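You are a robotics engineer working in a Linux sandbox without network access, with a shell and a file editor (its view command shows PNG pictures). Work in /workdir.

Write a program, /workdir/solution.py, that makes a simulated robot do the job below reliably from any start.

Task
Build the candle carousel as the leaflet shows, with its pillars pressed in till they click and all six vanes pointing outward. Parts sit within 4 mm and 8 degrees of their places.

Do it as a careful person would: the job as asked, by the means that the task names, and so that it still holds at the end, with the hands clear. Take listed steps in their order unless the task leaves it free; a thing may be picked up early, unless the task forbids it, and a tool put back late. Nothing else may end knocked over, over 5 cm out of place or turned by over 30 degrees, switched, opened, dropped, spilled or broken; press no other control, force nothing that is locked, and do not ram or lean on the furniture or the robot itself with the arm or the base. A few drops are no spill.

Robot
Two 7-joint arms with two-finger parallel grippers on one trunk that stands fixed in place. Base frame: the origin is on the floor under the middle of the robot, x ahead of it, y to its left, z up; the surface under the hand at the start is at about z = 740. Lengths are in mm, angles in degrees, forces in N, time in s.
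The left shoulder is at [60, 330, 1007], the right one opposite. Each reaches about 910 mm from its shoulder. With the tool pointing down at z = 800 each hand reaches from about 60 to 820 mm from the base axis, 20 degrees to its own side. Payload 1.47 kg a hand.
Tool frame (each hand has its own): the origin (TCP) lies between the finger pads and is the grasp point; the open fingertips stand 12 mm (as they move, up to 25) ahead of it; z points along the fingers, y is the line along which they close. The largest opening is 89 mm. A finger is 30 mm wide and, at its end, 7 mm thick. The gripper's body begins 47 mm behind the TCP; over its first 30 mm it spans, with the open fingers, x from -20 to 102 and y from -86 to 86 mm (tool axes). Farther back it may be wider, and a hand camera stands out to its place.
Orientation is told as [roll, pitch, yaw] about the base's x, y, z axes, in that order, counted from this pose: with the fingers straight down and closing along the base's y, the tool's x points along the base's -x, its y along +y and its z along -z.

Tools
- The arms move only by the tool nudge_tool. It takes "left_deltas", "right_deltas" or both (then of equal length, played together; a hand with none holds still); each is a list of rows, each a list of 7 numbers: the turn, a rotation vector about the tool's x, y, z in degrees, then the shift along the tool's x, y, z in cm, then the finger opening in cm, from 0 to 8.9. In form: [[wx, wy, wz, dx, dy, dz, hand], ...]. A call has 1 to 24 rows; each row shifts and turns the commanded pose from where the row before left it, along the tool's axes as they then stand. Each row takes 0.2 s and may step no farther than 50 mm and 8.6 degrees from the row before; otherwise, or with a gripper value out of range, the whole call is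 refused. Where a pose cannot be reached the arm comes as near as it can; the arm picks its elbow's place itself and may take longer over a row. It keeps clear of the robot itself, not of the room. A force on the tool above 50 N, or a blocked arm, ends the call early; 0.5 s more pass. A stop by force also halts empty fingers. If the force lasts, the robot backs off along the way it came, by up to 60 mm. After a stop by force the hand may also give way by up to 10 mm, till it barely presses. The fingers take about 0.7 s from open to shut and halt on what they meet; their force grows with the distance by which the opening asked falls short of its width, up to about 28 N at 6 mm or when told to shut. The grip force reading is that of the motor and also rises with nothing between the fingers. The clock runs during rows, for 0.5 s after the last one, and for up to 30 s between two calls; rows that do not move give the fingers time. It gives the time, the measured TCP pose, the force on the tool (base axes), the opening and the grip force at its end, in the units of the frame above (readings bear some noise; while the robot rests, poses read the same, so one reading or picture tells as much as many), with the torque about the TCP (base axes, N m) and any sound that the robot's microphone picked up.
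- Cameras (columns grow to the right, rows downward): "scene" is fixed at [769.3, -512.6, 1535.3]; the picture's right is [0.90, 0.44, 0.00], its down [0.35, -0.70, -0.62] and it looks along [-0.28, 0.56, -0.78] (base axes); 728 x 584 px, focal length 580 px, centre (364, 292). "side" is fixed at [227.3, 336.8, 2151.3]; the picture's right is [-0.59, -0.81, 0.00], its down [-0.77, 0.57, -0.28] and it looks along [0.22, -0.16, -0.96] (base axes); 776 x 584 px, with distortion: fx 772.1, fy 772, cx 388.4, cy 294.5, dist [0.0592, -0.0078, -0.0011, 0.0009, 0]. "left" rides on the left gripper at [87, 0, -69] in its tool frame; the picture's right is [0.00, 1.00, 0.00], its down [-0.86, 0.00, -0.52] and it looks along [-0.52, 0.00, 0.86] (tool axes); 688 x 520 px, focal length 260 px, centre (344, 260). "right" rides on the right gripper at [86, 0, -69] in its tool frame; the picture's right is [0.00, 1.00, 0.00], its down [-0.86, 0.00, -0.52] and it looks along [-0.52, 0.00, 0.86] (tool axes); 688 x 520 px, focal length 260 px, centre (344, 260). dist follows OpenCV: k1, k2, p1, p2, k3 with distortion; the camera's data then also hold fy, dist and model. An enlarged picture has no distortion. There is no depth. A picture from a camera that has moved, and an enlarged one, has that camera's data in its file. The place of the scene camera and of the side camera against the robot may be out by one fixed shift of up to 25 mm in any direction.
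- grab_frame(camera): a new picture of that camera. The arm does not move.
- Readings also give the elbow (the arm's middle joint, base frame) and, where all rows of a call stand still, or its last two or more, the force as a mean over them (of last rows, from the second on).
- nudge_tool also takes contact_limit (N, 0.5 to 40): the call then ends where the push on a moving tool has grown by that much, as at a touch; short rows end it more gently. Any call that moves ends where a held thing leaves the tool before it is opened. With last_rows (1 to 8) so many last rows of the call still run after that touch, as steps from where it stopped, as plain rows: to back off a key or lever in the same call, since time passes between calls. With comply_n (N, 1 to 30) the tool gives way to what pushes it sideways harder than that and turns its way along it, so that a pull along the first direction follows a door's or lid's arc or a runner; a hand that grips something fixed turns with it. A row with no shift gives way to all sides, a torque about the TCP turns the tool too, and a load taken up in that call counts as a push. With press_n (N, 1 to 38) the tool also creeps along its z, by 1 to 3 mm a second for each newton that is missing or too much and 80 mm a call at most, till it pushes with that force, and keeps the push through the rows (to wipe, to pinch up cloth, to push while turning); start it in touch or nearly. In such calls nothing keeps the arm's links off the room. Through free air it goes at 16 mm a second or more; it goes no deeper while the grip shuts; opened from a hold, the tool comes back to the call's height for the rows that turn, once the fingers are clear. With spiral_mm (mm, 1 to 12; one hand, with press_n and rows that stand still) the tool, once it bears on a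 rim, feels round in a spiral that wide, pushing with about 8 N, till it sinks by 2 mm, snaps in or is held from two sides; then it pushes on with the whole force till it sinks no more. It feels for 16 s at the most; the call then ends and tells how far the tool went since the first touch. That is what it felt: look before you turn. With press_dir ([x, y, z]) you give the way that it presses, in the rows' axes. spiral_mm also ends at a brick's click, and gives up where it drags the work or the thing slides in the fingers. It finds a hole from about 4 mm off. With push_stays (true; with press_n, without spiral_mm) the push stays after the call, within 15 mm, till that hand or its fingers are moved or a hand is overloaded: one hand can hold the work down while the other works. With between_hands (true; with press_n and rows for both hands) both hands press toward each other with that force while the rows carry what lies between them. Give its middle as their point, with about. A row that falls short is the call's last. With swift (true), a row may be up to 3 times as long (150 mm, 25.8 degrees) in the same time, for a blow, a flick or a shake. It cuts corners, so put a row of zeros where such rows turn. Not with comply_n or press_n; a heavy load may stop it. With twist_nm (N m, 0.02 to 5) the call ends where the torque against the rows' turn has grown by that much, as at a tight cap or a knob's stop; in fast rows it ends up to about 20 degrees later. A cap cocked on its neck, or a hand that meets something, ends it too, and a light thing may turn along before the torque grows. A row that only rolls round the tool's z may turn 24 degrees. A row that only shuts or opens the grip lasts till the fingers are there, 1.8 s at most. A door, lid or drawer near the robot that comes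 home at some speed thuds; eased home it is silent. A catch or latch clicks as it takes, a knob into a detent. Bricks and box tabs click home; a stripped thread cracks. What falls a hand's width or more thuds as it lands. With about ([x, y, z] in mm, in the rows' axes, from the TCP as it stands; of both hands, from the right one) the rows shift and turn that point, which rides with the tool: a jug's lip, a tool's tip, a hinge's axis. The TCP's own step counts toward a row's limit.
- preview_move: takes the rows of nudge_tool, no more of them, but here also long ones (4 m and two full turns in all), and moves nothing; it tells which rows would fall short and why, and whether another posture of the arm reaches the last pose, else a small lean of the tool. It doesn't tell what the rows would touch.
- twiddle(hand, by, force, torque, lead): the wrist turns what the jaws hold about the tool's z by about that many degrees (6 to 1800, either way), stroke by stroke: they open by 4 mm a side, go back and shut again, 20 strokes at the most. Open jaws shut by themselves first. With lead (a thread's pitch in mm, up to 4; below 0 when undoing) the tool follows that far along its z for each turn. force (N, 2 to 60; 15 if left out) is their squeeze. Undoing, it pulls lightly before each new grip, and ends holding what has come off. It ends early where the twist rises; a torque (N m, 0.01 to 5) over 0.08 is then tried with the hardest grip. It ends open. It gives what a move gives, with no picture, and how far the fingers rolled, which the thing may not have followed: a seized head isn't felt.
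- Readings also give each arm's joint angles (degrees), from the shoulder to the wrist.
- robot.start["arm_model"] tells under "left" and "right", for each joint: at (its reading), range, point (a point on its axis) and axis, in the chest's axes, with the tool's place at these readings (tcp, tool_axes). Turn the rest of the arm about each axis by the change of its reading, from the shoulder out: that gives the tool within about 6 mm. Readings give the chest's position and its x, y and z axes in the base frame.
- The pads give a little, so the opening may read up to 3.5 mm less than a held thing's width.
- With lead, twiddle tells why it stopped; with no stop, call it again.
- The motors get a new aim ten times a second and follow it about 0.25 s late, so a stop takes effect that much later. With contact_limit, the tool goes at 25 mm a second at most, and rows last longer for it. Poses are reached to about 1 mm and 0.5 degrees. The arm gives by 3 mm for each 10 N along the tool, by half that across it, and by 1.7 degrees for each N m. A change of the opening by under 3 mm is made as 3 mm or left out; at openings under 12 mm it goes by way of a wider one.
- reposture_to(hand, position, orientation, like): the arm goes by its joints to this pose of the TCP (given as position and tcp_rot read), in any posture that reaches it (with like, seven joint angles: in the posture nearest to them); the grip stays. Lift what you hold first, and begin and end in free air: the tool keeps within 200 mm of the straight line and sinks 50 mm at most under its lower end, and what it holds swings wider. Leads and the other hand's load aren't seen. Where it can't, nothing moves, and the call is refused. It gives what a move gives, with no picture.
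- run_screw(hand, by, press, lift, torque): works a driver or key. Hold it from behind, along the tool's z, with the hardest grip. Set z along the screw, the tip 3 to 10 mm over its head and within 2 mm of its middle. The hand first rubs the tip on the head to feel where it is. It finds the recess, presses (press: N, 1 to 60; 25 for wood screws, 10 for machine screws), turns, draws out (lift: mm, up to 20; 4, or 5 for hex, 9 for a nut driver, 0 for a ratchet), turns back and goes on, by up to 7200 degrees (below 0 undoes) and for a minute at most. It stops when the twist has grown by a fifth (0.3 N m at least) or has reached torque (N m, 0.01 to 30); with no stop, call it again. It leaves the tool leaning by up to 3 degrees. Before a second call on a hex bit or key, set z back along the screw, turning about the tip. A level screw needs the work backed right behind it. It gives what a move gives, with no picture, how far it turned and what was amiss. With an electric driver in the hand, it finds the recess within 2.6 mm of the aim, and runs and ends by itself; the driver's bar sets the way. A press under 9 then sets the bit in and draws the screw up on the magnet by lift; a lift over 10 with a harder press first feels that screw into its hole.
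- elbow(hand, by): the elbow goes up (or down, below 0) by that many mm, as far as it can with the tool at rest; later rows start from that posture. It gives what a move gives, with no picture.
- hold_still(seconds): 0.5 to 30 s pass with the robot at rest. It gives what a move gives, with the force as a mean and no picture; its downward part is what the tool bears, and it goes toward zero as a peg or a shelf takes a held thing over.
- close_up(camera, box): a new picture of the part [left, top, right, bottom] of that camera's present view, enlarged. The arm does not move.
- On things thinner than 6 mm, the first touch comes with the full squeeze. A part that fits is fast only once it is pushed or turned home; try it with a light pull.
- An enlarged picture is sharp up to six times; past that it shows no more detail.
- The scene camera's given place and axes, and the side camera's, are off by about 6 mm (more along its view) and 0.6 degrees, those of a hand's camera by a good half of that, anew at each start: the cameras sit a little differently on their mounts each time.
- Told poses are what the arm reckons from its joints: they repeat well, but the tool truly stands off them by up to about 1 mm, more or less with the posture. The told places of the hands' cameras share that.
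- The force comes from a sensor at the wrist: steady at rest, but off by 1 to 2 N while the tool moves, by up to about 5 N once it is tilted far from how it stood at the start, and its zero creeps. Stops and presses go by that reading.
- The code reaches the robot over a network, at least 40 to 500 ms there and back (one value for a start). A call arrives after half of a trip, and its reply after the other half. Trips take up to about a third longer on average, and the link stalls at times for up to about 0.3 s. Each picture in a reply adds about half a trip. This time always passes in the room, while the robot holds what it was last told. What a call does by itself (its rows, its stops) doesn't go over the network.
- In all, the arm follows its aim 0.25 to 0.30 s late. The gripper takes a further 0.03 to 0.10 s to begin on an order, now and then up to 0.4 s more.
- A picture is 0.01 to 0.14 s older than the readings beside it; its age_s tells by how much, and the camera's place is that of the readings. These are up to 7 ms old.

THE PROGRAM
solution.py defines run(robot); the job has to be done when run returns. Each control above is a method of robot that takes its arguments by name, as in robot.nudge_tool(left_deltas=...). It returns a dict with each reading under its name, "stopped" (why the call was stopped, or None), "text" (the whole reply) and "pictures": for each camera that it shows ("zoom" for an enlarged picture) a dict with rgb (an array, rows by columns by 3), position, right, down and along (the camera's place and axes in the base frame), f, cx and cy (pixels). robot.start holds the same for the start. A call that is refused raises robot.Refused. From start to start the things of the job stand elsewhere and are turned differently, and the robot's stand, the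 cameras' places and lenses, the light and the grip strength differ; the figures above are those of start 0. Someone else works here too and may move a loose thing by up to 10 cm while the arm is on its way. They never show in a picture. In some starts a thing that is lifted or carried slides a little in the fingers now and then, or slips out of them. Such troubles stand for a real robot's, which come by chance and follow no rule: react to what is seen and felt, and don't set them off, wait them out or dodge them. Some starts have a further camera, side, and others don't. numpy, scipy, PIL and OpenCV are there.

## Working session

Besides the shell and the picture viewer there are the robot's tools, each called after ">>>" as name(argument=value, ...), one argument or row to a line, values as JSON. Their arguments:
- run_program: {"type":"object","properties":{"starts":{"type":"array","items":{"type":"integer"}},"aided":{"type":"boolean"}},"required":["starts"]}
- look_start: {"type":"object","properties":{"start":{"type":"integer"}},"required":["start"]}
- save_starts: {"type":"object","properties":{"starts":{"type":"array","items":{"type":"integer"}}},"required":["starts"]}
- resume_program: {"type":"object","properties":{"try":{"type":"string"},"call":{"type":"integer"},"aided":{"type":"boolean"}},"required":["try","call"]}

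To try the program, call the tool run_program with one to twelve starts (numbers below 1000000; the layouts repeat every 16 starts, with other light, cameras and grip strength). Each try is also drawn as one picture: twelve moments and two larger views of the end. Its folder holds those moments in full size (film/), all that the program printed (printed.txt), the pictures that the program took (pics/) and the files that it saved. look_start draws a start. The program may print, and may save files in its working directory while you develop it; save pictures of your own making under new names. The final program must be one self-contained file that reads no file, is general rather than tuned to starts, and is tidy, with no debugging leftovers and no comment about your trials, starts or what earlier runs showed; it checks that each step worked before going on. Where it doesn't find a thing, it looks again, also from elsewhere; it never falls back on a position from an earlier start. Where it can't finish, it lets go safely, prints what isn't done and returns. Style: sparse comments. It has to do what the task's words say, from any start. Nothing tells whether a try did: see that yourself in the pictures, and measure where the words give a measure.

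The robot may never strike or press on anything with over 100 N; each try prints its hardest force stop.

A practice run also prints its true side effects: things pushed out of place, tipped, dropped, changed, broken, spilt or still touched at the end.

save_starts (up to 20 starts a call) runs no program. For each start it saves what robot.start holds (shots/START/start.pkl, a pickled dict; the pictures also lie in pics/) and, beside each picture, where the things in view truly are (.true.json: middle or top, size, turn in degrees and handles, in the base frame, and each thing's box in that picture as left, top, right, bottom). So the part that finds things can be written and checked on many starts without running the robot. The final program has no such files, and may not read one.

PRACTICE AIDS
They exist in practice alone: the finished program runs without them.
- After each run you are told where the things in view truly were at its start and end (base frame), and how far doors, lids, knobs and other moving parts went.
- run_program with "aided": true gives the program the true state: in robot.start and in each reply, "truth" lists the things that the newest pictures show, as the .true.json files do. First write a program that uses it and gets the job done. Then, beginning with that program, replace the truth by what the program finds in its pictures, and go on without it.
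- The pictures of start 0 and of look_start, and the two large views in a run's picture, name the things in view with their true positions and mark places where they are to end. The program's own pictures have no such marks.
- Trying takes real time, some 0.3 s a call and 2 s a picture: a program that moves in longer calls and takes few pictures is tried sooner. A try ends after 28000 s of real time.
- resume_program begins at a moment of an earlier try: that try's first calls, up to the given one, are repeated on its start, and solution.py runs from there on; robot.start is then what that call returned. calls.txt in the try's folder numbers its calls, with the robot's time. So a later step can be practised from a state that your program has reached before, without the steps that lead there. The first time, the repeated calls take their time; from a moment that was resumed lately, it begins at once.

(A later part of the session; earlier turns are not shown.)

```bash
cd /workdir; cat src/75_search.py src/85_steps.py src/88_eyes.py
```

```text
# ---------------------------------------------------------------- searching pictures for things

class Plan:
    """The pictures' colours as seen from above, laid on a level plane."""
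    STEP = 4

    def __init__(self, pictures, height):
        self.points = grid(np.arange(100, 1400, self.STEP), np.arange(-900, 950, self.STEP), [height]).reshape(1300 // self.STEP, -1, 3)
        total, weight = 0, 1e-9
        for picture in pictures:
            uv, depth = picture.project(self.points), (self.points - picture.camera[:3, 3]) @ picture.camera[:3, 2]
            clear = np.float32(1 - picture.fingers)
            share = np.all((uv > 0) & (uv < picture.size - 1), 2) * (depth > 50) * sample(clear, uv) * picture.f / norm(self.points - picture.camera[:3, 3], axis=2)
            total, weight = total + share * picture.likeness(np.array([TABLE, WOOD, PAPER])[:, None, None], uv), weight + share
        self.table, self.wood, self.paper = np.float32(total / weight)

    def bounds(self):
        _, labels, boxes, _ = cv2.connectedComponentsWithStats(cv2.morphologyEx(np.uint8(self.table > 0.4), cv2.MORPH_OPEN, np.ones((7, 7))))
        green = self.points[(labels > 0) & (boxes[labels, 4] > 1200)][:, :2]
        if not len(green):
            raise Setback("the table was not seen")
        return np.percentile(green, 0.2, axis=0), np.percentile(green, 99.8, axis=0)

    def place(self, shape, world):
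        """The base, a board or the leaflet, where its outline best parts its colour from the table's."""
        cells = grid(*[np.arange(-64, 65) * self.STEP] * 2, [shape.middle[2] - 8]).reshape(129, 129, 3)
        free = np.all((self.points[..., :2] > world.low + 80) & (self.points[..., :2] < world.high - 100), 2)
        for thing in world.all(BASE, BOARD) if shape is not LEAFLET else ():
            free &= norm((self.points - thing.middle)[..., :2], axis=2) > 215
        best = Thing(shape, None)
        for yaw in [0] if shape is BASE else np.arange(-45.0, 45, 3):
            local = cells @ turn(Z, yaw)
            out, edge = shape.pieces[0].outside(local), True
            if shape is LEAFLET:
                out, edge = np.maximum(-local[..., 0], np.abs(local[..., 1]) - 215), local[..., 0] < 25
            inside, rim, ring = (np.float32(mask / mask.sum()) for mask in (edge & (out < 0), edge & (out < 0) & (out > -7), edge & (out > 3) & (out < 20)))
            score = cv2.filter2D(self.paper if shape is LEAFLET else self.wood, -1, inside * (shape is not BOARD) + 0.3 * rim - 0.5 * ring)
            score = free * (score + cv2.filter2D(self.table, -1, ring - 0.5 * rim - 2 * inside))
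            if score.max() > best.quality:
                at = self.points.reshape(-1, 3)[score.argmax()]
                best.pose, best.quality = upright((*at[:2], world.table + BASE_TOP * (shape is BASE)), yaw), score.max()
        return best


class Search:
    """Weighs poses of a shape by how much unexplained colour of the right kind they cover."""

    def __init__(self, shape, pictures, world):
        self.shape, self.pictures, self.world = shape, pictures, world
        self.relief, self.rng = world.relief(), np.random.default_rng(1)
        self.evidence = [self.weigh(picture) for picture in pictures]
        for thing in world.things:
            if thing.shape not in (BASE, BOARD, LEAFLET):
                self.explain(thing)

    def weigh(self, picture):
        maps, world = 2 * np.float32(picture.colour_maps()) - 1, self.world
        maps[WOOD] *= 0.3
        if PALE in self.shape.colours:
            light = picture.tones() @ np.float32([0, -2, 1])
            for slab in world.all(BASE, BOARD):
                area = cv2.dilate(picture.cover(hulls([slab])[:1]), np.ones((3, 3))) > 0
                plain = area & (maps[WOOD] > 0)
                size = 2 * int(80 * picture.f / norm(slab.middle - picture.camera[:3, 3])) + 1
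                for _ in range(3):
                    mean = cv2.blur(light * plain, (size, size)) / (cv2.blur(np.float32(plain), (size, size)) + 1e-6)
                    plain &= light < mean + 0.09
                paler = np.where(light > mean - 0.15, 2 * ramp(light - mean, 0.06, 0.2) - 1, -0.3)
                # The shadows of what stands on the base make the rest of it seem pale.
                maps[PALE][area] = np.minimum(maps[PALE], paler)[area] * (0.3 if world.family(slab)[1:] else 1)
        ground = picture.ground(world.table)
        maps[BROWN:] *= np.all((ground > world.low + 4) & (ground < world.high - 4), 2)
        maps = np.maximum(maps, maps[np.unique(self.shape.colours)].max(0) - 1)
        maps *= 1 - picture.fingers
        maps[:, [0, -1]] = maps[:, :, [0, -1]] = 0
        return maps

    def explain(self, thing):
        for picture, maps in zip(self.pictures, self.evidence):
            covered = cv2.dilate(picture.cover(hulls([thing])), np.ones((5, 5))) > 0
            maps[:, covered] = -0.15

    def read(self, i, colours, points):
        uv = np.rint(self.pictures[i].project(points)).clip(0, self.pictures[i].size - 1).astype(int)
        return self.evidence[i][colours, uv[..., 1], uv[..., 0]]

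    def score(self, poses, count):
        """The area in square mm that speaks for each pose, less what speaks against it."""
        if len(poses) * count > 400000:
            return np.concatenate([self.score(half, count) for half in np.array_split(poses, 2)])
        skin, colours = self.shape.skin[:count], self.shape.colours[:count]
        points, total = apply(poses, skin[:, 0]), 0
        shown = points[..., 2] > self.relief(points) - 1
        for i, picture in enumerate(self.pictures):
            facing = unit(apply(inv(poses), picture.camera[:3, 3]) - self.shape.middle) @ skin[:, 1].T
            total = total + np.sum(np.maximum(facing, 0) * shown * self.read(i, colours, points), 1)
        return total * self.shape.area / len(skin) / len(self.pictures)

    def guesses(self, centre, radius):
        shape, world, step = self.shape, self.world, max(3.5, self.shape.radius / 12)
        cells = grid(*(np.arange(max(c - radius, a - 10), min(c + radius, b + 10), step) for c, a, b in zip(centre, world.low, world.high)), [0])
        floor, poses = self.relief(cells), [np.zeros((0, 4, 4))]
        for rest in shape.rests:
            keys = cells + np.outer(floor + apply(rest, shape.key)[2], Z)
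            around = keys + polar(np.ptp(shape.pieces[0].vertices[:, 1]) * 0.3 * (shape is not VANE), CUP_ANGLES)[:, None]
            votes = np.mean([self.read(i, shape.pieces[0].colour, around).clip(0, 1).mean(0) ** 0.3 for i in range(len(self.pictures))], 0) * 2 - 1
            best = np.argsort(-votes)[:min(2500, np.sum(votes > -0.3))]
            period = 360 if abs(rest[2, 2]) < 0.99 or shape.order == 1 else 360 / shape.order if shape is PLATE else 1
            for yaw in np.arange(-period / 2, period / 2, 12.0):
                r = turn(Z, yaw) @ rest[:3, :3]
                poses.append(pose(r, keys[best] - r @ shape.key))
        poses = np.concatenate(poses)
        for count, keep in ((24, 12000), (100, 2500)):
            poses = poses[np.argsort(-self.score(poses, count))[:keep]] if len(poses) > keep else poses
        return poses

    def polish(self, at, shift, tilt, rounds):
        """Climbs to the best pose nearby by random steps."""
        best = at[None]
        for size in 0.72 ** np.arange(rounds):
            tries = best[self.rng.integers(len(best), size=20 * rounds)]
            steps, centres = self.rng.normal(size=(2, len(tries), 3)) * size, apply(tries, self.shape.middle)
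            tries = np.concatenate([best, pose(spin(steps[0] * tilt), centres + steps[1] * shift) @ pose(p=-centres) @ tries])
            best = tries[np.argsort(-self.score(tries, 260))[:5]]
        return best[0]

    def refine(self, at):
        """The thing as it would rest there, unless a pose free of the surface suits the pictures clearly better."""
        shape, step, found = self.shape, max(3.0, self.shape.radius / 15), []
        for free, bonus, enough in ((np.array([0.06, 0.06, 1]), 0.07, 0.9), (np.ones(3), 0, 0.75), (np.full(3, 2.5), -0.03, 0)):
            thing, shift = Thing(shape, at), step * np.array([1, 1, max(free[0], 0.15)])
            thing.pose = self.polish(at, shift * (1, 1, min(free[0], 1.5)), 9 * free * min(1, 50 / shape.radius), 6 if free[0] <= 1 else 10)
            if shape is not PLATE:
                align_holes(thing, self.pictures, self.world, 3.0)
            thing.quality = fit([thing], self.pictures, self.world, shift, 7 * free, step) + bonus
            corners = apply(thing.pose, shape.sparse)
            # Only a part that stands upright can reach down into a hole.
            if thing.pose[2, 2] < 0.9:
                thing.quality -= 0.05 * max(self.relief(corners).min() - corners[:, 2].min() - 3, 0) + (not shape.may_lie(thing.pose))
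            found.append(thing)
            if max(t.quality for t in found) > enough:
                break
        return max(found, key=lambda t: t.quality)

    def identify(self, poses, most):
        """The best thing that comes of a cluster of guesses, the likeliest first; `most` is the score of that one."""
        shape, tried = self.shape, []
        probes = apply(poses, shape.middle + shape.radius * 0.7 * np.array([Z, -Z, X] if shape.order == 1 else [Z, -Z]))
        left = np.ones(len(poses), bool)

        def merit(thing):
            return thing.quality + 0.3 * self.score(thing.pose[None], 400)[0] / most + 0.15 * (thing.pose[2, 2] > -0.7)

        while left.any() and len(tried) < (7 if shape.order == 1 else 4) and not any(t.quality > 0.88 and t.pose[2, 2] > -0.5 for t in tried):
            tried.append(self.refine(poses[left.argmax()]))
            left &= norm(probes - probes[left.argmax()], axis=2).max(1) > 0.35 * shape.radius
        best = max(tried, key=merit)
        if best.pose[2, 2] < 0.98 and shape.may_lie(best.pose @ shape.turned_over):
            best = max(best, self.refine(best.pose @ shape.turned_over), key=merit)
        return best

    def find(self, count, centre, radius, least):
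        poses, found, misses = self.guesses(centre, radius), [], 0
        while len(found) < count and len(poses) and misses < 4:
            scores = self.score(poses, 200)
            poses, scores = poses[np.argsort(-scores)], np.sort(scores)[::-1]
            if scores[0] < 0.025 * self.shape.area:
                break
            middles = apply(poses, self.shape.middle)
            near = norm(middles - middles[0], axis=1) < max(14, 0.45 * self.shape.radius)
            best = self.identify(poses[near & (scores > 0.45 * scores[0])], scores[0])
            if best.quality > least and self.score(best.pose[None], 400)[0] > 0.5 * scores[0]:
                found.append(best)
                self.world.things.append(best)
                self.explain(best)
            else:
                misses += 1
            poses = poses[~near]
        return found


# ---------------------------------------------------------------- the leaflet's steps

# A shape, the shape that it sits on, its seats there, and how far it goes down from the first touch.
Step = namedtuple("Step", "shape parent seats depth")
STEPS = [
    Step(TURNTABLE, BASE, [pose(p=2 * Z)], 14.0),
    Step(TOADSTOOL, TURNTABLE, pose(p=polar(29, TOADSTOOL_ANGLES, 12)), 8.7),
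    Step(PILLAR, BASE, pose(p=polar(PILLAR_RING, PILLAR_ANGLES)), 12.0),
    Step(PLATE, BASE, [pose(p=105 * Z)], 42.0),
    Step(CANDLE, BASE, pose(p=polar(CUP_RING, CUP_ANGLES)), 16.0),
    Step(HUB, BASE, [pose(p=135 * Z)], 12.0),
    Step(VANE, HUB, upright(polar(30, VANE_ANGLES, 12), VANE_ANGLES), 10.7),
]
STEP_OF = {step.shape: step for step in STEPS}
# After these steps, all parts of these shapes are looked over once more.
REVIEWS = {PILLAR: (TOADSTOOL, PILLAR), VANE: (CANDLE, VANE)}


# ---------------------------------------------------------------- keeping the picture of the table up to date

class Eyes:
    def __init__(self, arms, world):
        self.arms, self.world, self.base, self.height, self.ready = arms, world, None, None, False
        self.cameras = {arm: Camera(arm) for arm in arms}

    def snap(self, arm, *things, border=10.0):
        return self.cameras[arm].snap(np.concatenate([apply(t.pose, t.shape.sparse) for t in things]), border)

    def views(self, point, distance, radius, count, arm=None, varied=False):
        """Pictures of a place from several sides, by default with the hand on that side."""
        pictures = []
        for hand in [arm] if arm else sorted(self.arms, key=lambda a: norm(a.kin.shoulder - point)):
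            if hand.held or hand.other.held:
                continue
            hand.other.park()
            for i in range(count):
                try:
                    self.cameras[hand].go_to_view(point, distance + 90 * varied * (i % 2), pictures, varied)
                except Setback:
                    continue
                pictures.append(self.cameras[hand].snap(point + polar(radius, np.arange(0, 360, 30.0))))
            if len(pictures) >= min(2, count):
                break
        return pictures

    def overview(self, shift):
        world, pictures = self.world, []
        for arm, side in zip(self.arms, (1, -1)):
            arm.travel(tool_pose([400 + shift, 200 * side, 1080 + shift, 0, -10, 10 * side]))
            arm.fingers(WIDE_OPEN)
            pictures.append(self.cameras[arm].whole())
        world.low, world.high = Plan(pictures, world.table).bounds()
        world.things = [t for t in world.things if self.ready and t.shape not in (BOARD, LEAFLET)]
        plan = Plan(pictures, world.table + BOARD_TOP)
        for shape in (BASE, BOARD, BOARD, LEAFLET)[self.ready:]:
            thing = (Plan(pictures, world.table) if shape is LEAFLET else plan).place(shape, world)
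            if thing.quality > (1.3 if shape is BASE else 0.4):
                world.things.append(thing)
        if not world.all(BASE):
            raise Setback("the base was not seen")
        self.base = world.all(BASE)[0]
        return pictures

    def survey(self, shift):
        """Finds the base, the boards, the leaflet and the loose parts; the first time it also calibrates the cameras."""
        world = self.world
        wide, close, areas = self.overview(shift), [], []
        boards = sorted(world.all(BOARD), key=lambda board: -board.middle[1])
        world.things += [Thing(CLUTTER, board.pose) for board in boards]
        try:
            for arm, own, board in zip(self.arms, wide, boards + [None] * 2):
                if not self.ready:
                    close += self.views(self.base.pose[:3, 3], 230, 120, 5, arm, varied=True)
                if board:
                    areas.append((board.middle, [own] + self.views(board.middle, 430, 235, 3)))
        finally:
            world.things = [t for t in world.things if t.parent or t.shape in (BASE, BOARD, LEAFLET)]
        if not self.ready:
            calibrate(self.base, close)
            self.height, self.ready = self.base.pose[2, 3], True
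        everything = [picture for _, pictures in areas for picture in pictures]
        world.low, world.high = Plan(wide + everything, world.table).bounds()
        for thing in world.all(BOARD, LEAFLET):
            fit([thing], everything, world, (10, 10, 0.1), (0.01, 0.01, 4), 10)
        for picture in everything:
            register(picture, world.all(BASE, BOARD), world)
        self.find_parts(areas)

    def find_parts(self, areas):
        """Takes the clear finds first, so that a doubtful one cannot claim what belongs to another part."""
        for least in (0.7, 0.5):
            for shape in (PLATE, TURNTABLE, HUB, CANDLE, TOADSTOOL, PILLAR, VANE):
                for centre, pictures in areas[::-1] if shape in (PILLAR, VANE) else areas:
                    if self.lacking(shape):
                        Search(shape, pictures, self.world).find(self.lacking(shape), centre[:2], 320, least)

    def lacking(self, shape):
        return len(STEP_OF[shape].seats) - len(self.world.all(shape))

    def hunt(self, shape, near=None):
        """Looks for lacking parts round the place where one was last seen or, without that, all over the table."""
        world = self.world
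        if near is None:
            spots = grid(world.low[0] + np.array([140, 400]), np.linspace(world.low[1] + 170, world.high[1] - 150, 4), [world.table])
            looks = [(spot, 430, 240, 3) for spot in sorted(spots, key=lambda spot: norm(spot - self.base.middle))]
        else:
            looks = [(np.r_[near[:2], world.table + BOARD_TOP], *size) for size in ((330, 160, 2), (430, 240, 3))]
        for spot, *size in looks:
            pictures = self.views(spot, *size) if self.lacking(shape) else []
            for picture in pictures:
                register(picture, world.all(BASE, BOARD), world)
            if pictures:
                Search(shape, pictures, world).find(self.lacking(shape), spot[:2], 260, 0.6)

    def fixtures(self):
        """The base and what sits on it, without the rotors' loads."""
        return [t for t in self.world.family(self.base) if t is self.base or t.parent is self.base]

    def follow_carousel(self, pictures):
        """Brings the base and all that sits on it into line with the pictures; says whether they were found there."""
        world, base = self.world, self.base
        base.pose = upright((*base.pose[:2, 3], self.height), heading(base.pose[:3, 0]))
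        rotors = [t for t in world.all(TURNTABLE) + world.all(HUB) if t.parent]
        for rotor in rotors:
            rotor.seat = upright(STEP_OF[rotor.shape].seats[0][:3, 3], heading(rotor.seat[:3, 0]))
        world.arrange(base)
        before = base.pose
        quality = refit(self.fixtures(), pictures, world, (1.5, 1.5, 0.6), (0.15, 0.15, 1.0), base.pose, 0.55, 4)
        debug("carousel", quality, (inv(before) @ base.pose)[:3, 3], rotvec((inv(before) @ base.pose)[:3, :3]))
        if quality < 0.35:
            base.pose = before
        world.arrange(base)
        for rotor in [t for t in rotors if t.shape is HUB or not any(p.parent for p in world.all(PLATE))] if quality >= 0.35 else ():
            before = rotor.pose #D
            align_rotor(rotor, pictures, world)
            world.arrange(rotor)
            play = (2.5, 2.5, 2.0) if rotor.shape is HUB else (1.0, 1.0, 2.0)
            q = fit([rotor], pictures, world, (0.6, 0.6, 0.4), play, 2.5, rotor.pose @ pose(p=(12 if rotor.shape is HUB else -5) * Z))
            debug(rotor.shape.name, q, (inv(before) @ rotor.pose)[:3, 3], rotvec((inv(before) @ rotor.pose)[:3, :3]))
            rotor.seat = inv(base.pose) @ rotor.pose
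            world.arrange(rotor)
        return quality >= 0.35

    def find_carousel(self, arm):
        """Looks for the base afresh from high above where it stood."""
        world, base, camera = self.world, self.base, self.cameras[arm]
        pictures = []
        for _ in range(2):
            camera.go_to_view(base.pose[:3, 3], 430, pictures)
            pictures.append(camera.snap(base.middle + polar(230, np.arange(0, 360, 30.0))))
        things, world.things = world.things, world.all(BOARD)
        found = Plan(pictures, self.height).place(BASE, world)
        world.things = things
        if found.quality > 1:
            base.pose = upright((*found.pose[:2, 3], self.height), heading(base.pose[:3, 0]))
            world.arrange(base)
            align_holes(base, pictures, world, 9)
            world.arrange(base)
            refit(world.family(base), pictures, world, (4, 4, 0.3), (0.05, 0.05, 10), base.pose)
        if not self.follow_carousel(pictures):
            raise Setback("the base was not found again")

    def expect_carousel(self, arm, pictures):
        if not self.follow_carousel(pictures):
            self.find_carousel(arm)
            raise Setback("the base has been moved")

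    def follow_held(self, arm, pictures, most=np.inf):
        """Measures how the part lies in the fingers, where it may have slid down or swung.

        Says whether it was seen, with its foot no more than `most` from where it was expected.
        """
        part, start = arm.held, arm.tool @ arm.hold
        down = turn(arm.tool[:3, 1], angle_about(arm.tool[:3, 1], arm.tool[:3, 2], -Z))
        frame = pose(down @ arm.tool[:3, :3], apply(arm.tool, (tip(arm.width) - 8) * Z))
        shift, tilt = np.array([0.8, 0.35, 1.2]), np.array([0.7, 2.0, 1.0])

        def tried(at, doubt, wider=1.0):
            part.pose = at
            return fit([part], pictures, self.world, shift * wider, tilt * wider, 2 * wider, frame) - doubt, part.pose

        found = [tried(start, 0, len(pictures))]
        for slid, swung in grid(range(0, 33, 4), (0, 8, -8, 17, -17, 28, -28) if len(pictures) > 1 else [0])[1:]:
            if max(quality for quality, _ in found) < 0.85:
                found.append(tried(frame @ pose(turn(Y, swung), slid * Z) @ inv(frame) @ start, 0.05, len(pictures)))
        quality, at = max(found, key=lambda entry: entry[0])
        if len(pictures) > 1:
            quality, at = tried(at, 0)
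        change = inv(frame) @ at @ inv(start) @ frame #D
        debug("held", quality, change[:3, 3], rotvec(change[:3, :3]), len(pictures))
        seen = quality > 0.45 and norm(apply(at - start, part.shape.foot)) < most
        if seen:
            arm.hold = inv(arm.tool) @ at
        part.pose = arm.tool @ arm.hold
        return seen

    def side_view(self, arm, before):
        """A picture, if one can be had, that the other hand takes of a held part and of what lies under it."""
        helper, part = arm.other, arm.held
        try:
            self.cameras[helper].go_to_view(apply(part.pose, part.shape.foot), 280, before, slants=(44, 62))
            pictures = [self.snap(helper, part, self.base)]
            register(pictures[0], self.fixtures(), self.world)
        except Setback:
            pictures = []
        helper.park()
        return pictures

    def measure(self, part, pictures):
        """How well a part is seen near its seat, its pose there, and whether that is within bounds."""
        seat = part.pose
        quality = refit([part], pictures, self.world, (0.6, 0.6, 2.5), (2.5, 2.5, 2.5), seat, 0.6, 5)
        found, part.pose = part.pose, seat
        off = inv(seat) @ found
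        debug("check", quality, off[:3, 3], rotvec(off[:3, :3]))
        return quality, found, norm(off[:2, 3]) < 3.0 and off[2, 3] < 2.8 and between(off[:3, 2], Z) < 6.5

    def confirm(self, parts, pictures):
        """Makes sure that parts sit in their seats, with a closer look at any that seems not to."""
        self.follow_carousel(pictures)
        for part in parts:
            quality, found, within = self.measure(part, pictures)
            closer = [] if quality > 0.52 and within else self.views(part.middle, 260, 110, 2)
            if closer:
                self.expect_carousel(closer[0].arm, closer)
                quality, found, within = self.measure(part, closer)
                if quality < 0.42:
                    raise Missing(part, "a %s is not in its place" % part.shape.name)
                if not within:
                    part.parent, part.pose = None, found
                    raise Setback("a %s does not sit well" % part.shape.name)
```

```bash
cd /workdir; cat src/90_job.py
```

```text
# ---------------------------------------------------------------- putting a part in

class Aim:
    """Guesses of how far a held part truly is from where it seems to be, weeded out by where it lands."""
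    COUNT = 3000

    def __init__(self, sight, rng):
        self.rng, self.weights = rng, np.ones(self.COUNT)
        self.errors = rng.normal(size=(self.COUNT, 3)) * 0.8 + rng.normal(size=(self.COUNT, 1)) * sight
        self.errors *= rng.choice((1, 1, 2.2), (self.COUNT, 1))

    def missed(self, offset, sunk):
        off = norm((self.errors + offset)[:, :2], axis=1)
        expected = self.errors[:, 2] + 1.2 * np.maximum(2.8 - off, 0)
        self.weights *= (0.05 + ramp(off, 0.7, 1.6)) * (0.02 + np.exp(-0.5 * ((sunk - expected) / 0.7) ** 2))
        self.errors += self.rng.normal(size=self.errors.shape) * 0.15

    def best(self):
        offsets = grid(*[np.arange(-5, 5.1, 0.5)] * 2, [0])
        return max(offsets, key=lambda offset: np.exp(-0.5 * np.sum((offset + self.errors)[:, :2] ** 2, 1)) @ self.weights)


class Insertion:
    """Puts the part that a hand holds into a seat, by sight and then by feel."""

    def __init__(self, arm, eyes, parent, seat):
        self.arm, self.eyes, self.parent, self.seat = arm, eyes, parent, seat
        self.part, self.shape, self.depth = arm.held, arm.held.shape, STEP_OF[arm.held.shape].depth
        self.sight, self.ends = unit(apply(self.tool_at(0), EYE) - (parent.pose @ seat)[:3, 3]), []

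    def tool_at(self, height, offset=np.zeros(3)):
        at = self.parent.pose @ self.seat @ pose(p=height * Z)
        if self.shape is HUB or self.shape is PLATE and height > self.depth / 2:
            spindle = apply(self.arm.world.all(TURNTABLE)[0].pose, TURNTABLE.top)
            offset = offset + (spindle - at[:3, 3]) * (1, 1, 0)
        return shifted(at @ inv(self.arm.hold), offset)

    def height(self):
        return (inv(self.parent.pose @ self.seat) @ self.part.pose)[2, 3]

    def rise_to(self, height):
        self.arm.glide(shifted(self.arm.tool, (height - self.height()) * Z), step=4)

    def look(self, from_the_side=False):
        arm, eyes = self.arm, self.eyes
        pictures = [eyes.snap(arm, self.part, *(arm.world.family(self.parent) if self.parent.shape is BASE else [self.parent]))]
        eyes.expect_carousel(arm, pictures)
        if from_the_side or not eyes.follow_held(arm, pictures, most=3.0):
            if not eyes.follow_held(arm, pictures + eyes.side_view(arm, pictures)):
                raise Setback("the %s was not made out in the hand" % self.shape.name)

    def approach(self):
        """Comes in high, as the part may have slid down in the fingers; a wide part stops where it hides nothing."""
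        arm, peek = self.arm, {PLATE: 65, HUB: 45}.get(self.shape, 0)
        hovers = np.array([self.tool_at(self.depth + 14 + 24 * share, -unit(self.sight * (1, 1, 0)) * peek * share) for share in (1, 0.6, 0.3, 0)])
        gaps = arm.margins(hovers)
        fine = np.isfinite(arm.kin.best(hovers, 15)[0]) & (gaps >= min(gaps[-1] - 1, 6))
        arm.travel(hovers[fine.argmax() if fine.any() else -1])
        end_on = between(self.sight, Z) < 24 and not peek
        self.look(end_on)
        arm.glide(self.tool_at(self.depth + 14), step=5, contact_limit=5.0)
        if not peek and not end_on:
            self.look()

    def peck(self, attempts):
        """Lowers the part gently, a little aside each time that it lands on the rim; says whether it went in."""
        arm, aim, offset = self.arm, Aim(self.sight, self.arm.rng), np.zeros(3)
        above, rim = self.depth, 12.0 if self.shape is PLATE else self.depth
        for _ in range(attempts):
            arm.glide(self.tool_at(above + 4, offset), step=4, contact_limit=5.0)
            arm.settle()
            way = [self.tool_at(h, offset) for h in (above + 2.5, above - 4, min(above - 4, rim + 3), -5)]
            arm.glide(*way, step=(1.5, 1, 2.5, 1), contact_limit=3.0)
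            above = rim if self.height() < rim + 8 else self.depth
            landed = self.part.pose[:3, 3] - (self.tool_at(self.depth) @ arm.hold)[:3, 3], above - self.height()
            debug("down", _, True, self.height(), arm.force, offset, landed[0])
            if 1.5 < self.height() < above - 1:
                arm.glide(shifted(arm.tool, -(self.height() + 5) * Z), step=0.7, contact_limit=9.0)
                debug("on", self.height(), arm.force)
            # A little too high is either a jam or, if it comes about twice alike, a part that has slid in the fingers.
            if self.height() < 2.2 or self.height() < 0.4 * rim and any(abs(self.height() - end) < 0.8 for end in self.ends):
                return True
            self.ends.append(self.height())
            aim.missed(*landed)
            offset = aim.best()
            self.rise_to(max(above, self.height()) + 4)
        self.rise_to(self.depth + 14)
        return False

    def run(self):
        self.approach()
        if not self.peck(3):
            self.look(from_the_side=True)
            if not self.peck(5):
                raise Setback("the %s did not go in" % self.shape.name)


# ---------------------------------------------------------------- the job

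class Job:
    def __init__(self, robot):
        self.world = World()
        self.arms = [Arm(robot, side, self.world) for side in ("left", "right")]
        self.arms[0].other, self.arms[1].other = self.arms[::-1]
        self.eyes = Eyes(self.arms, self.world)
        self.reviews, self.last_seen, self.setbacks = dict(REVIEWS), None, 0
        # The last two come of reckoning with pictures or choices that turn out to be empty.
        self.mishaps = Setback, robot.Refused, ValueError, IndexError

    def free_seats(self, step):
        taken = [t.seat[:3, 3] for t in self.world.all(step.shape) if t.parent]
        return [seat for seat in step.seats if all(norm(seat[:3, 3] - at) > 15 for at in taken)]

    def loose(self, shape):
        return [t for t in self.world.all(shape) if not t.parent]

    def plan(self, step):
        """The most awkward part goes first, while there is most room; easy parts take the awkward seats."""
        parent, seats, parts = self.world.all(step.parent)[0], self.free_seats(step), self.loose(step.shape)
        picks = {part: [Costs(arm, part) for arm in self.arms] for part in parts}
        places = [[Costs(arm, parts[0], parent.pose @ seat, step.depth + 14) for arm in self.arms] for seat in seats]
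        strains = [min(20, *(costs.values.min() for costs in pair)) for pair in places]
        routes = {}
        for part in parts:
            best = NO_ROUTE
            for seat, pair, strain in zip(seats, places, strains):
                for pick, place in zip(picks[part], pair):
                    route = direct(pick, place, min(best.cost + 0.5 * strain, 25))
                    best = cheapest([best, route._replace(cost=route.cost - 0.5 * strain, seat=seat)])
            routes[part] = best
        for part in sorted(parts, key=lambda t: -routes[t].cost):
            if any(routes[t].cost < routes[part].cost and norm(t.middle - part.middle) < 55 for t in parts):
                continue
            for i in np.argsort(strains)[:3]:
                for pick, place in zip(picks[part], places[i][::-1]) if routes[part].cost > 13 else ():
                    routes[part] = cheapest([routes[part], handover(pick.usable(30), place, self.world)._replace(seat=seats[i])])
                if routes[part].cost < 20:
                    break
            # Failing all else, the part is picked up anyhow and set down where there is room.
            routes[part] = cheapest([routes[part]] + [Route(25 + grasp.cost, grasp) for pick in picks[part] if routes[part].cost > 25 for grasp in pick.usable(10)])
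            if routes[part].first:
                return part, routes[part]
        raise Missing(parts[self.setbacks % len(parts)], "no way to grasp a %s as it seems to lie" % step.shape.name)

    def close_on(self, arm, part, grasp):
        """Comes to the part along the fingers and shuts them on it."""
        goal = part.pose @ grasp.tool
        reply = arm.glide(backed(goal, 28), backed(goal, 7), goal, step=(5, 4, 1.2), contact_limit=4.0)
        short = norm(arm.tool[:3, 3] - goal[:3, 3])
        debug("close", bool(reply["stopped"]), short)
        if short > (2.5 if reply["stopped"] else 4):
            arm.glide(backed(arm.tool, HOVER - min(short, 30)), step=10)
            raise Setback("the fingers did not get round the %s" % part.shape.name)
        if reply["stopped"]:
            arm.glide(backed(arm.tool, 1.5))
        opening = arm.opening
        arm.fingers(0)
        debug("width", arm.width, arm.force)
        if not -1.5 < arm.width - grasp.width < 3.5:
            arm.fingers(opening)
            arm.glide(backed(arm.tool, HOVER), step=10)
            raise Setback("the fingers did not shut well on the %s" % part.shape.name)
        off = inv(goal) @ arm.tool
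        arm.hold = inv(grasp.tool @ pose(turn(Y, rotvec(off[:3, :3])[1]), off[:3, 3] * (1, 0, 1)))
        arm.held, arm.grasp, part.hand = part, grasp, arm

    def let_go(self, arm, back=HOVER):
        part, arm.held = arm.held, None
        if part.hand is arm:
            part.hand = None
        arm.fingers(opening_for(arm.grasp.width, True))
        arm.glide(backed(arm.tool, 16), backed(arm.tool, back), step=(4, 20))

    def pick(self, part, grasp):
        arm, world = grasp.arm, self.world
        arm.other.park()
        arm.opening = float(opening_for(grasp.width))
        arm.travel(backed(part.pose @ grasp.tool, HOVER))
        picture = self.eyes.snap(arm, part, border=30)
        before = part.pose #D
        quality = refit([part], [picture], world, (2, 2, 0.5), (1.2, 1.2, 3))
        debug("pick", part.shape.name, quality, part.pose[:3, 3] - before[:3, 3], rotvec(part.pose[:3, :3] @ before[:3, :3].T))
        if quality < 0.5:
            raise Missing(part, "the %s is no longer where it was" % part.shape.name)
        for board in world.all(BOARD):
            fit([board], [picture], world, (1, 1, 0.1), (0.01, 0.01, 0.2), 2.0, pose(p=part.middle))
        if world.gaps(backed(part.pose @ grasp.tool, APPROACH), arm.opening, world.standing(part)).min() < -1:
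            raise Setback("there is less room at the %s than it seemed" % part.shape.name)
        self.close_on(arm, part, grasp)
        arm.glide(shifted(arm.tool, 18 * Z), shifted(arm.tool, max(32, STEP_OF[part.shape].depth + 6) * Z), step=(4, 10))

    def pass_on(self, route):
        giver, taker = route.first.arm, route.second.arm
        part = giver.held
        giver.travel(route.meeting @ inv(giver.hold))
        own = self.eyes.snap(giver, part, border=25)
        taker.opening = float(opening_for(route.second.width))
        taker.travel(backed(part.pose @ route.second.tool, 110))
        if not self.eyes.follow_held(giver, [own], most=3.0):
            self.eyes.follow_held(giver, [own, self.eyes.snap(taker, part, border=30)])
        giver.settle()
        taker.glide(backed(part.pose @ route.second.tool, HOVER), step=15)
        try:
            before = part.pose #D
            quality = refit([part], [self.eyes.snap(taker, part)], self.world, 1.5, 2.5)
            debug("take", quality, part.pose[:3, 3] - before[:3, 3], rotvec(part.pose[:3, :3] @ before[:3, :3].T))
            if quality < 0.45:
                raise Setback("the %s was not made out in the other hand" % part.shape.name)
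            self.close_on(taker, part, route.second)
        except Setback:
            taker.glide(backed(taker.tool, 70), step=15)
            raise
        self.let_go(giver, 110)
        taker.settle()

    def set_down(self, arm):
        pose_there = resting_place(arm)
        debug("set down", pose_there[:3, 3])
        arm.other.park()
        arm.travel(shifted(pose_there @ inv(arm.hold), 35 * Z))
        self.lower(arm, 35.0)

    def lower(self, arm, height):
        """Lets the held part down till it touches, and lets go."""
        arm.glide(shifted(arm.tool, (8 - height) * Z), shifted(arm.tool, (-5 - height) * Z), step=(3, 1), contact_limit=3.0)
        self.let_go(arm)

    def deliver(self, step, planned):
        """Seats the part that a hand holds, by way of the other hand if that is better."""
        parent, seats = self.world.all(step.parent)[0], self.free_seats(step)
        for passes in range(3):
            arm = next(arm for arm in self.arms if arm.held)
            own = NO_ROUTE if planned is None else seating(arm, parent, [planned])
            if own.cost > 9:
                own = cheapest([seating(arm, parent, seats)])
            debug("seating", arm.side, own.cost)
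            if own.cost > 9 and passes < 2:
                held = [Grasp(arm, inv(arm.hold), arm.grasp.width, 0.0)]
                other = NO_ROUTE
                for seat in sorted(seats, key=lambda seat: seat is not planned)[:3]:
                    if other.cost > 14:
                        place = Costs(arm.other, arm.held, parent.pose @ seat, step.depth + 14)
                        other = cheapest([other, handover(held, place, self.world)._replace(seat=seat)])
                debug("handover", other.cost)
                if other.cost < own.cost:
                    self.pass_on(other)
                    planned = other.seat
                    continue
            if own.seat is None:
                self.set_down(arm)
                raise Setback("the %s has to be grasped in another way" % step.shape.name)
            return self.insert(arm, parent, own.seat)

    def insert(self, arm, parent, seat):
        part, clicks = arm.held, arm.clicks
        arm.other.park()
        Insertion(arm, self.eyes, parent, seat).run()
        part.parent, part.seat, part.clicked = parent, seat, arm.clicks > clicks
        self.let_go(arm)
        self.world.arrange(parent)
        self.eyes.confirm([part], [self.eyes.snap(arm, part, parent)])

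    def press(self, pillar):
        """Presses on the top of a pillar with shut fingers till it clicks."""
        top = apply(pillar.pose, PILLAR.top)
        arm, tool = pressing(self.arms, pillar, top)
        arm.other.park()
        arm.opening = 0.0
        arm.travel(shifted(tool, 25 * Z))
        self.eyes.expect_carousel(arm, [self.eyes.snap(arm, *self.world.family(self.eyes.base))])
        tool, clicks = shifted(tool, apply(pillar.pose, PILLAR.top) - top), arm.clicks
        touched = arm.glide(shifted(tool, 9 * Z), shifted(tool, -7 * Z), step=(4, 1), contact_limit=3.0)["stopped"]
        debug("touch", bool(touched), arm.tool[2, 3] - tool[2, 3])
        for push in (22.0, 38.0):
            if touched and arm.clicks == clicks:
                arm.nudge(arm.rows(np.array([arm.tool] * 9)), press_n=push, press_dir=(-arm.tool[2, :3]).tolist())
                debug("press", push, arm.clicks - clicks, arm.tool[2, 3] - tool[2, 3], arm.force)
        bottomed = touched and arm.force[2] > 33 and arm.tool[2, 3] < tool[2, 3] + 2
        arm.glide(shifted(arm.tool, 35 * Z), step=8)
        # One that stands at its full depth under the hardest push twice over has clicked already.
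        pillar.clicked = arm.clicks > clicks or bottomed and self.setbacks > 0
        if not pillar.clicked:
            self.eyes.confirm([pillar], [self.eyes.snap(arm, pillar, self.eyes.base)])
            raise Setback("a pillar did not click")

    def unclicked(self, step):
        return [t for t in self.world.all(PILLAR) if step.shape is PILLAR and t.parent and not t.clicked]

    def pending(self):
        return [step for step in STEPS if self.free_seats(step) or self.unclicked(step) or step.shape in self.reviews]

    def advance(self, step):
        """Does the next thing that the step still needs."""
        world, eyes, holder = self.world, self.eyes, next((arm for arm in self.arms if arm.held), None)
        if not eyes.ready:
            eyes.survey(25.0 * (self.setbacks % 3))
        elif holder and self.setbacks % 4 == 3:
            self.set_down(holder)
            raise Setback("the %s is to be grasped afresh" % step.shape.name)
        elif holder:
            self.deliver(step, None)
        elif self.free_seats(step):
            if self.last_seen is not None:
                near, self.last_seen = self.last_seen, None
                eyes.hunt(step.shape, near)
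            if self.setbacks == 5:
                eyes.survey(25.0)
            if not self.loose(step.shape):
                eyes.hunt(step.shape)
            if not self.loose(step.shape):
                raise Setback("a %s was not found" % step.shape.name)
            part, route = self.plan(step)
            debug("PLAN", step.shape.name, route.first.arm.side, route.cost, route.first.width, coordinates(part.pose @ route.first.tool).round(), bool(route.second))
            self.pick(part, route.first)
            self.deliver(step, route.seat)
        elif self.unclicked(step):
            self.press(self.unclicked(step)[0])
        else:
            eyes.confirm(world.all(*self.reviews[step.shape]), eyes.views(eyes.base.middle + 70 * Z, 330, 130, 3))
            del self.reviews[step.shape]

    def note(self, trouble):
        """Forgets what a setback has shown to be wrong, and steers later tries away from where it came about."""
        print("Setback:", trouble)
        self.setbacks += 1
        for arm in self.arms:
            arm.troubles.append(arm.tool)
        if isinstance(trouble, Missing):
            self.last_seen = trouble.part.middle
            self.world.things = [t for t in self.world.things if t not in self.world.family(trouble.part)]

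    def build(self):
        for _ in range(70):
            if not self.pending() or self.setbacks > 9:
                break
            try:
                self.advance(self.pending()[0])
            except self.mishaps as trouble:
                self.note(trouble)
            else:
                self.setbacks = 0
                for arm in self.arms:
                    arm.troubles = []

    def finish(self):
        """Sets down what is still held, takes the hands clear and says how the job stands."""
        for arm in sorted(self.arms, key=lambda arm: not arm.held):
            for attempt in range(4):
                try:
                    if arm.held and attempt < 2:
                        self.set_down(arm)
                    elif arm.held:
                        self.lower(arm, apply(arm.held.pose, arm.held.shape.corners)[:, 2].min() - self.world.table)
                    arm.park()
                except self.mishaps as trouble:
                    print("Setback:", trouble)
        for step in self.pending():
            print("Not done: %s (%d not in place, %d not clicked)" % (step.shape.name, len(self.free_seats(step)), len(self.unclicked(step))))
        if not self.pending():
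            print("The carousel is built.")


def run(robot):
    job = Job(robot)
    try:
        job.build()
    finally:
        job.finish()
```

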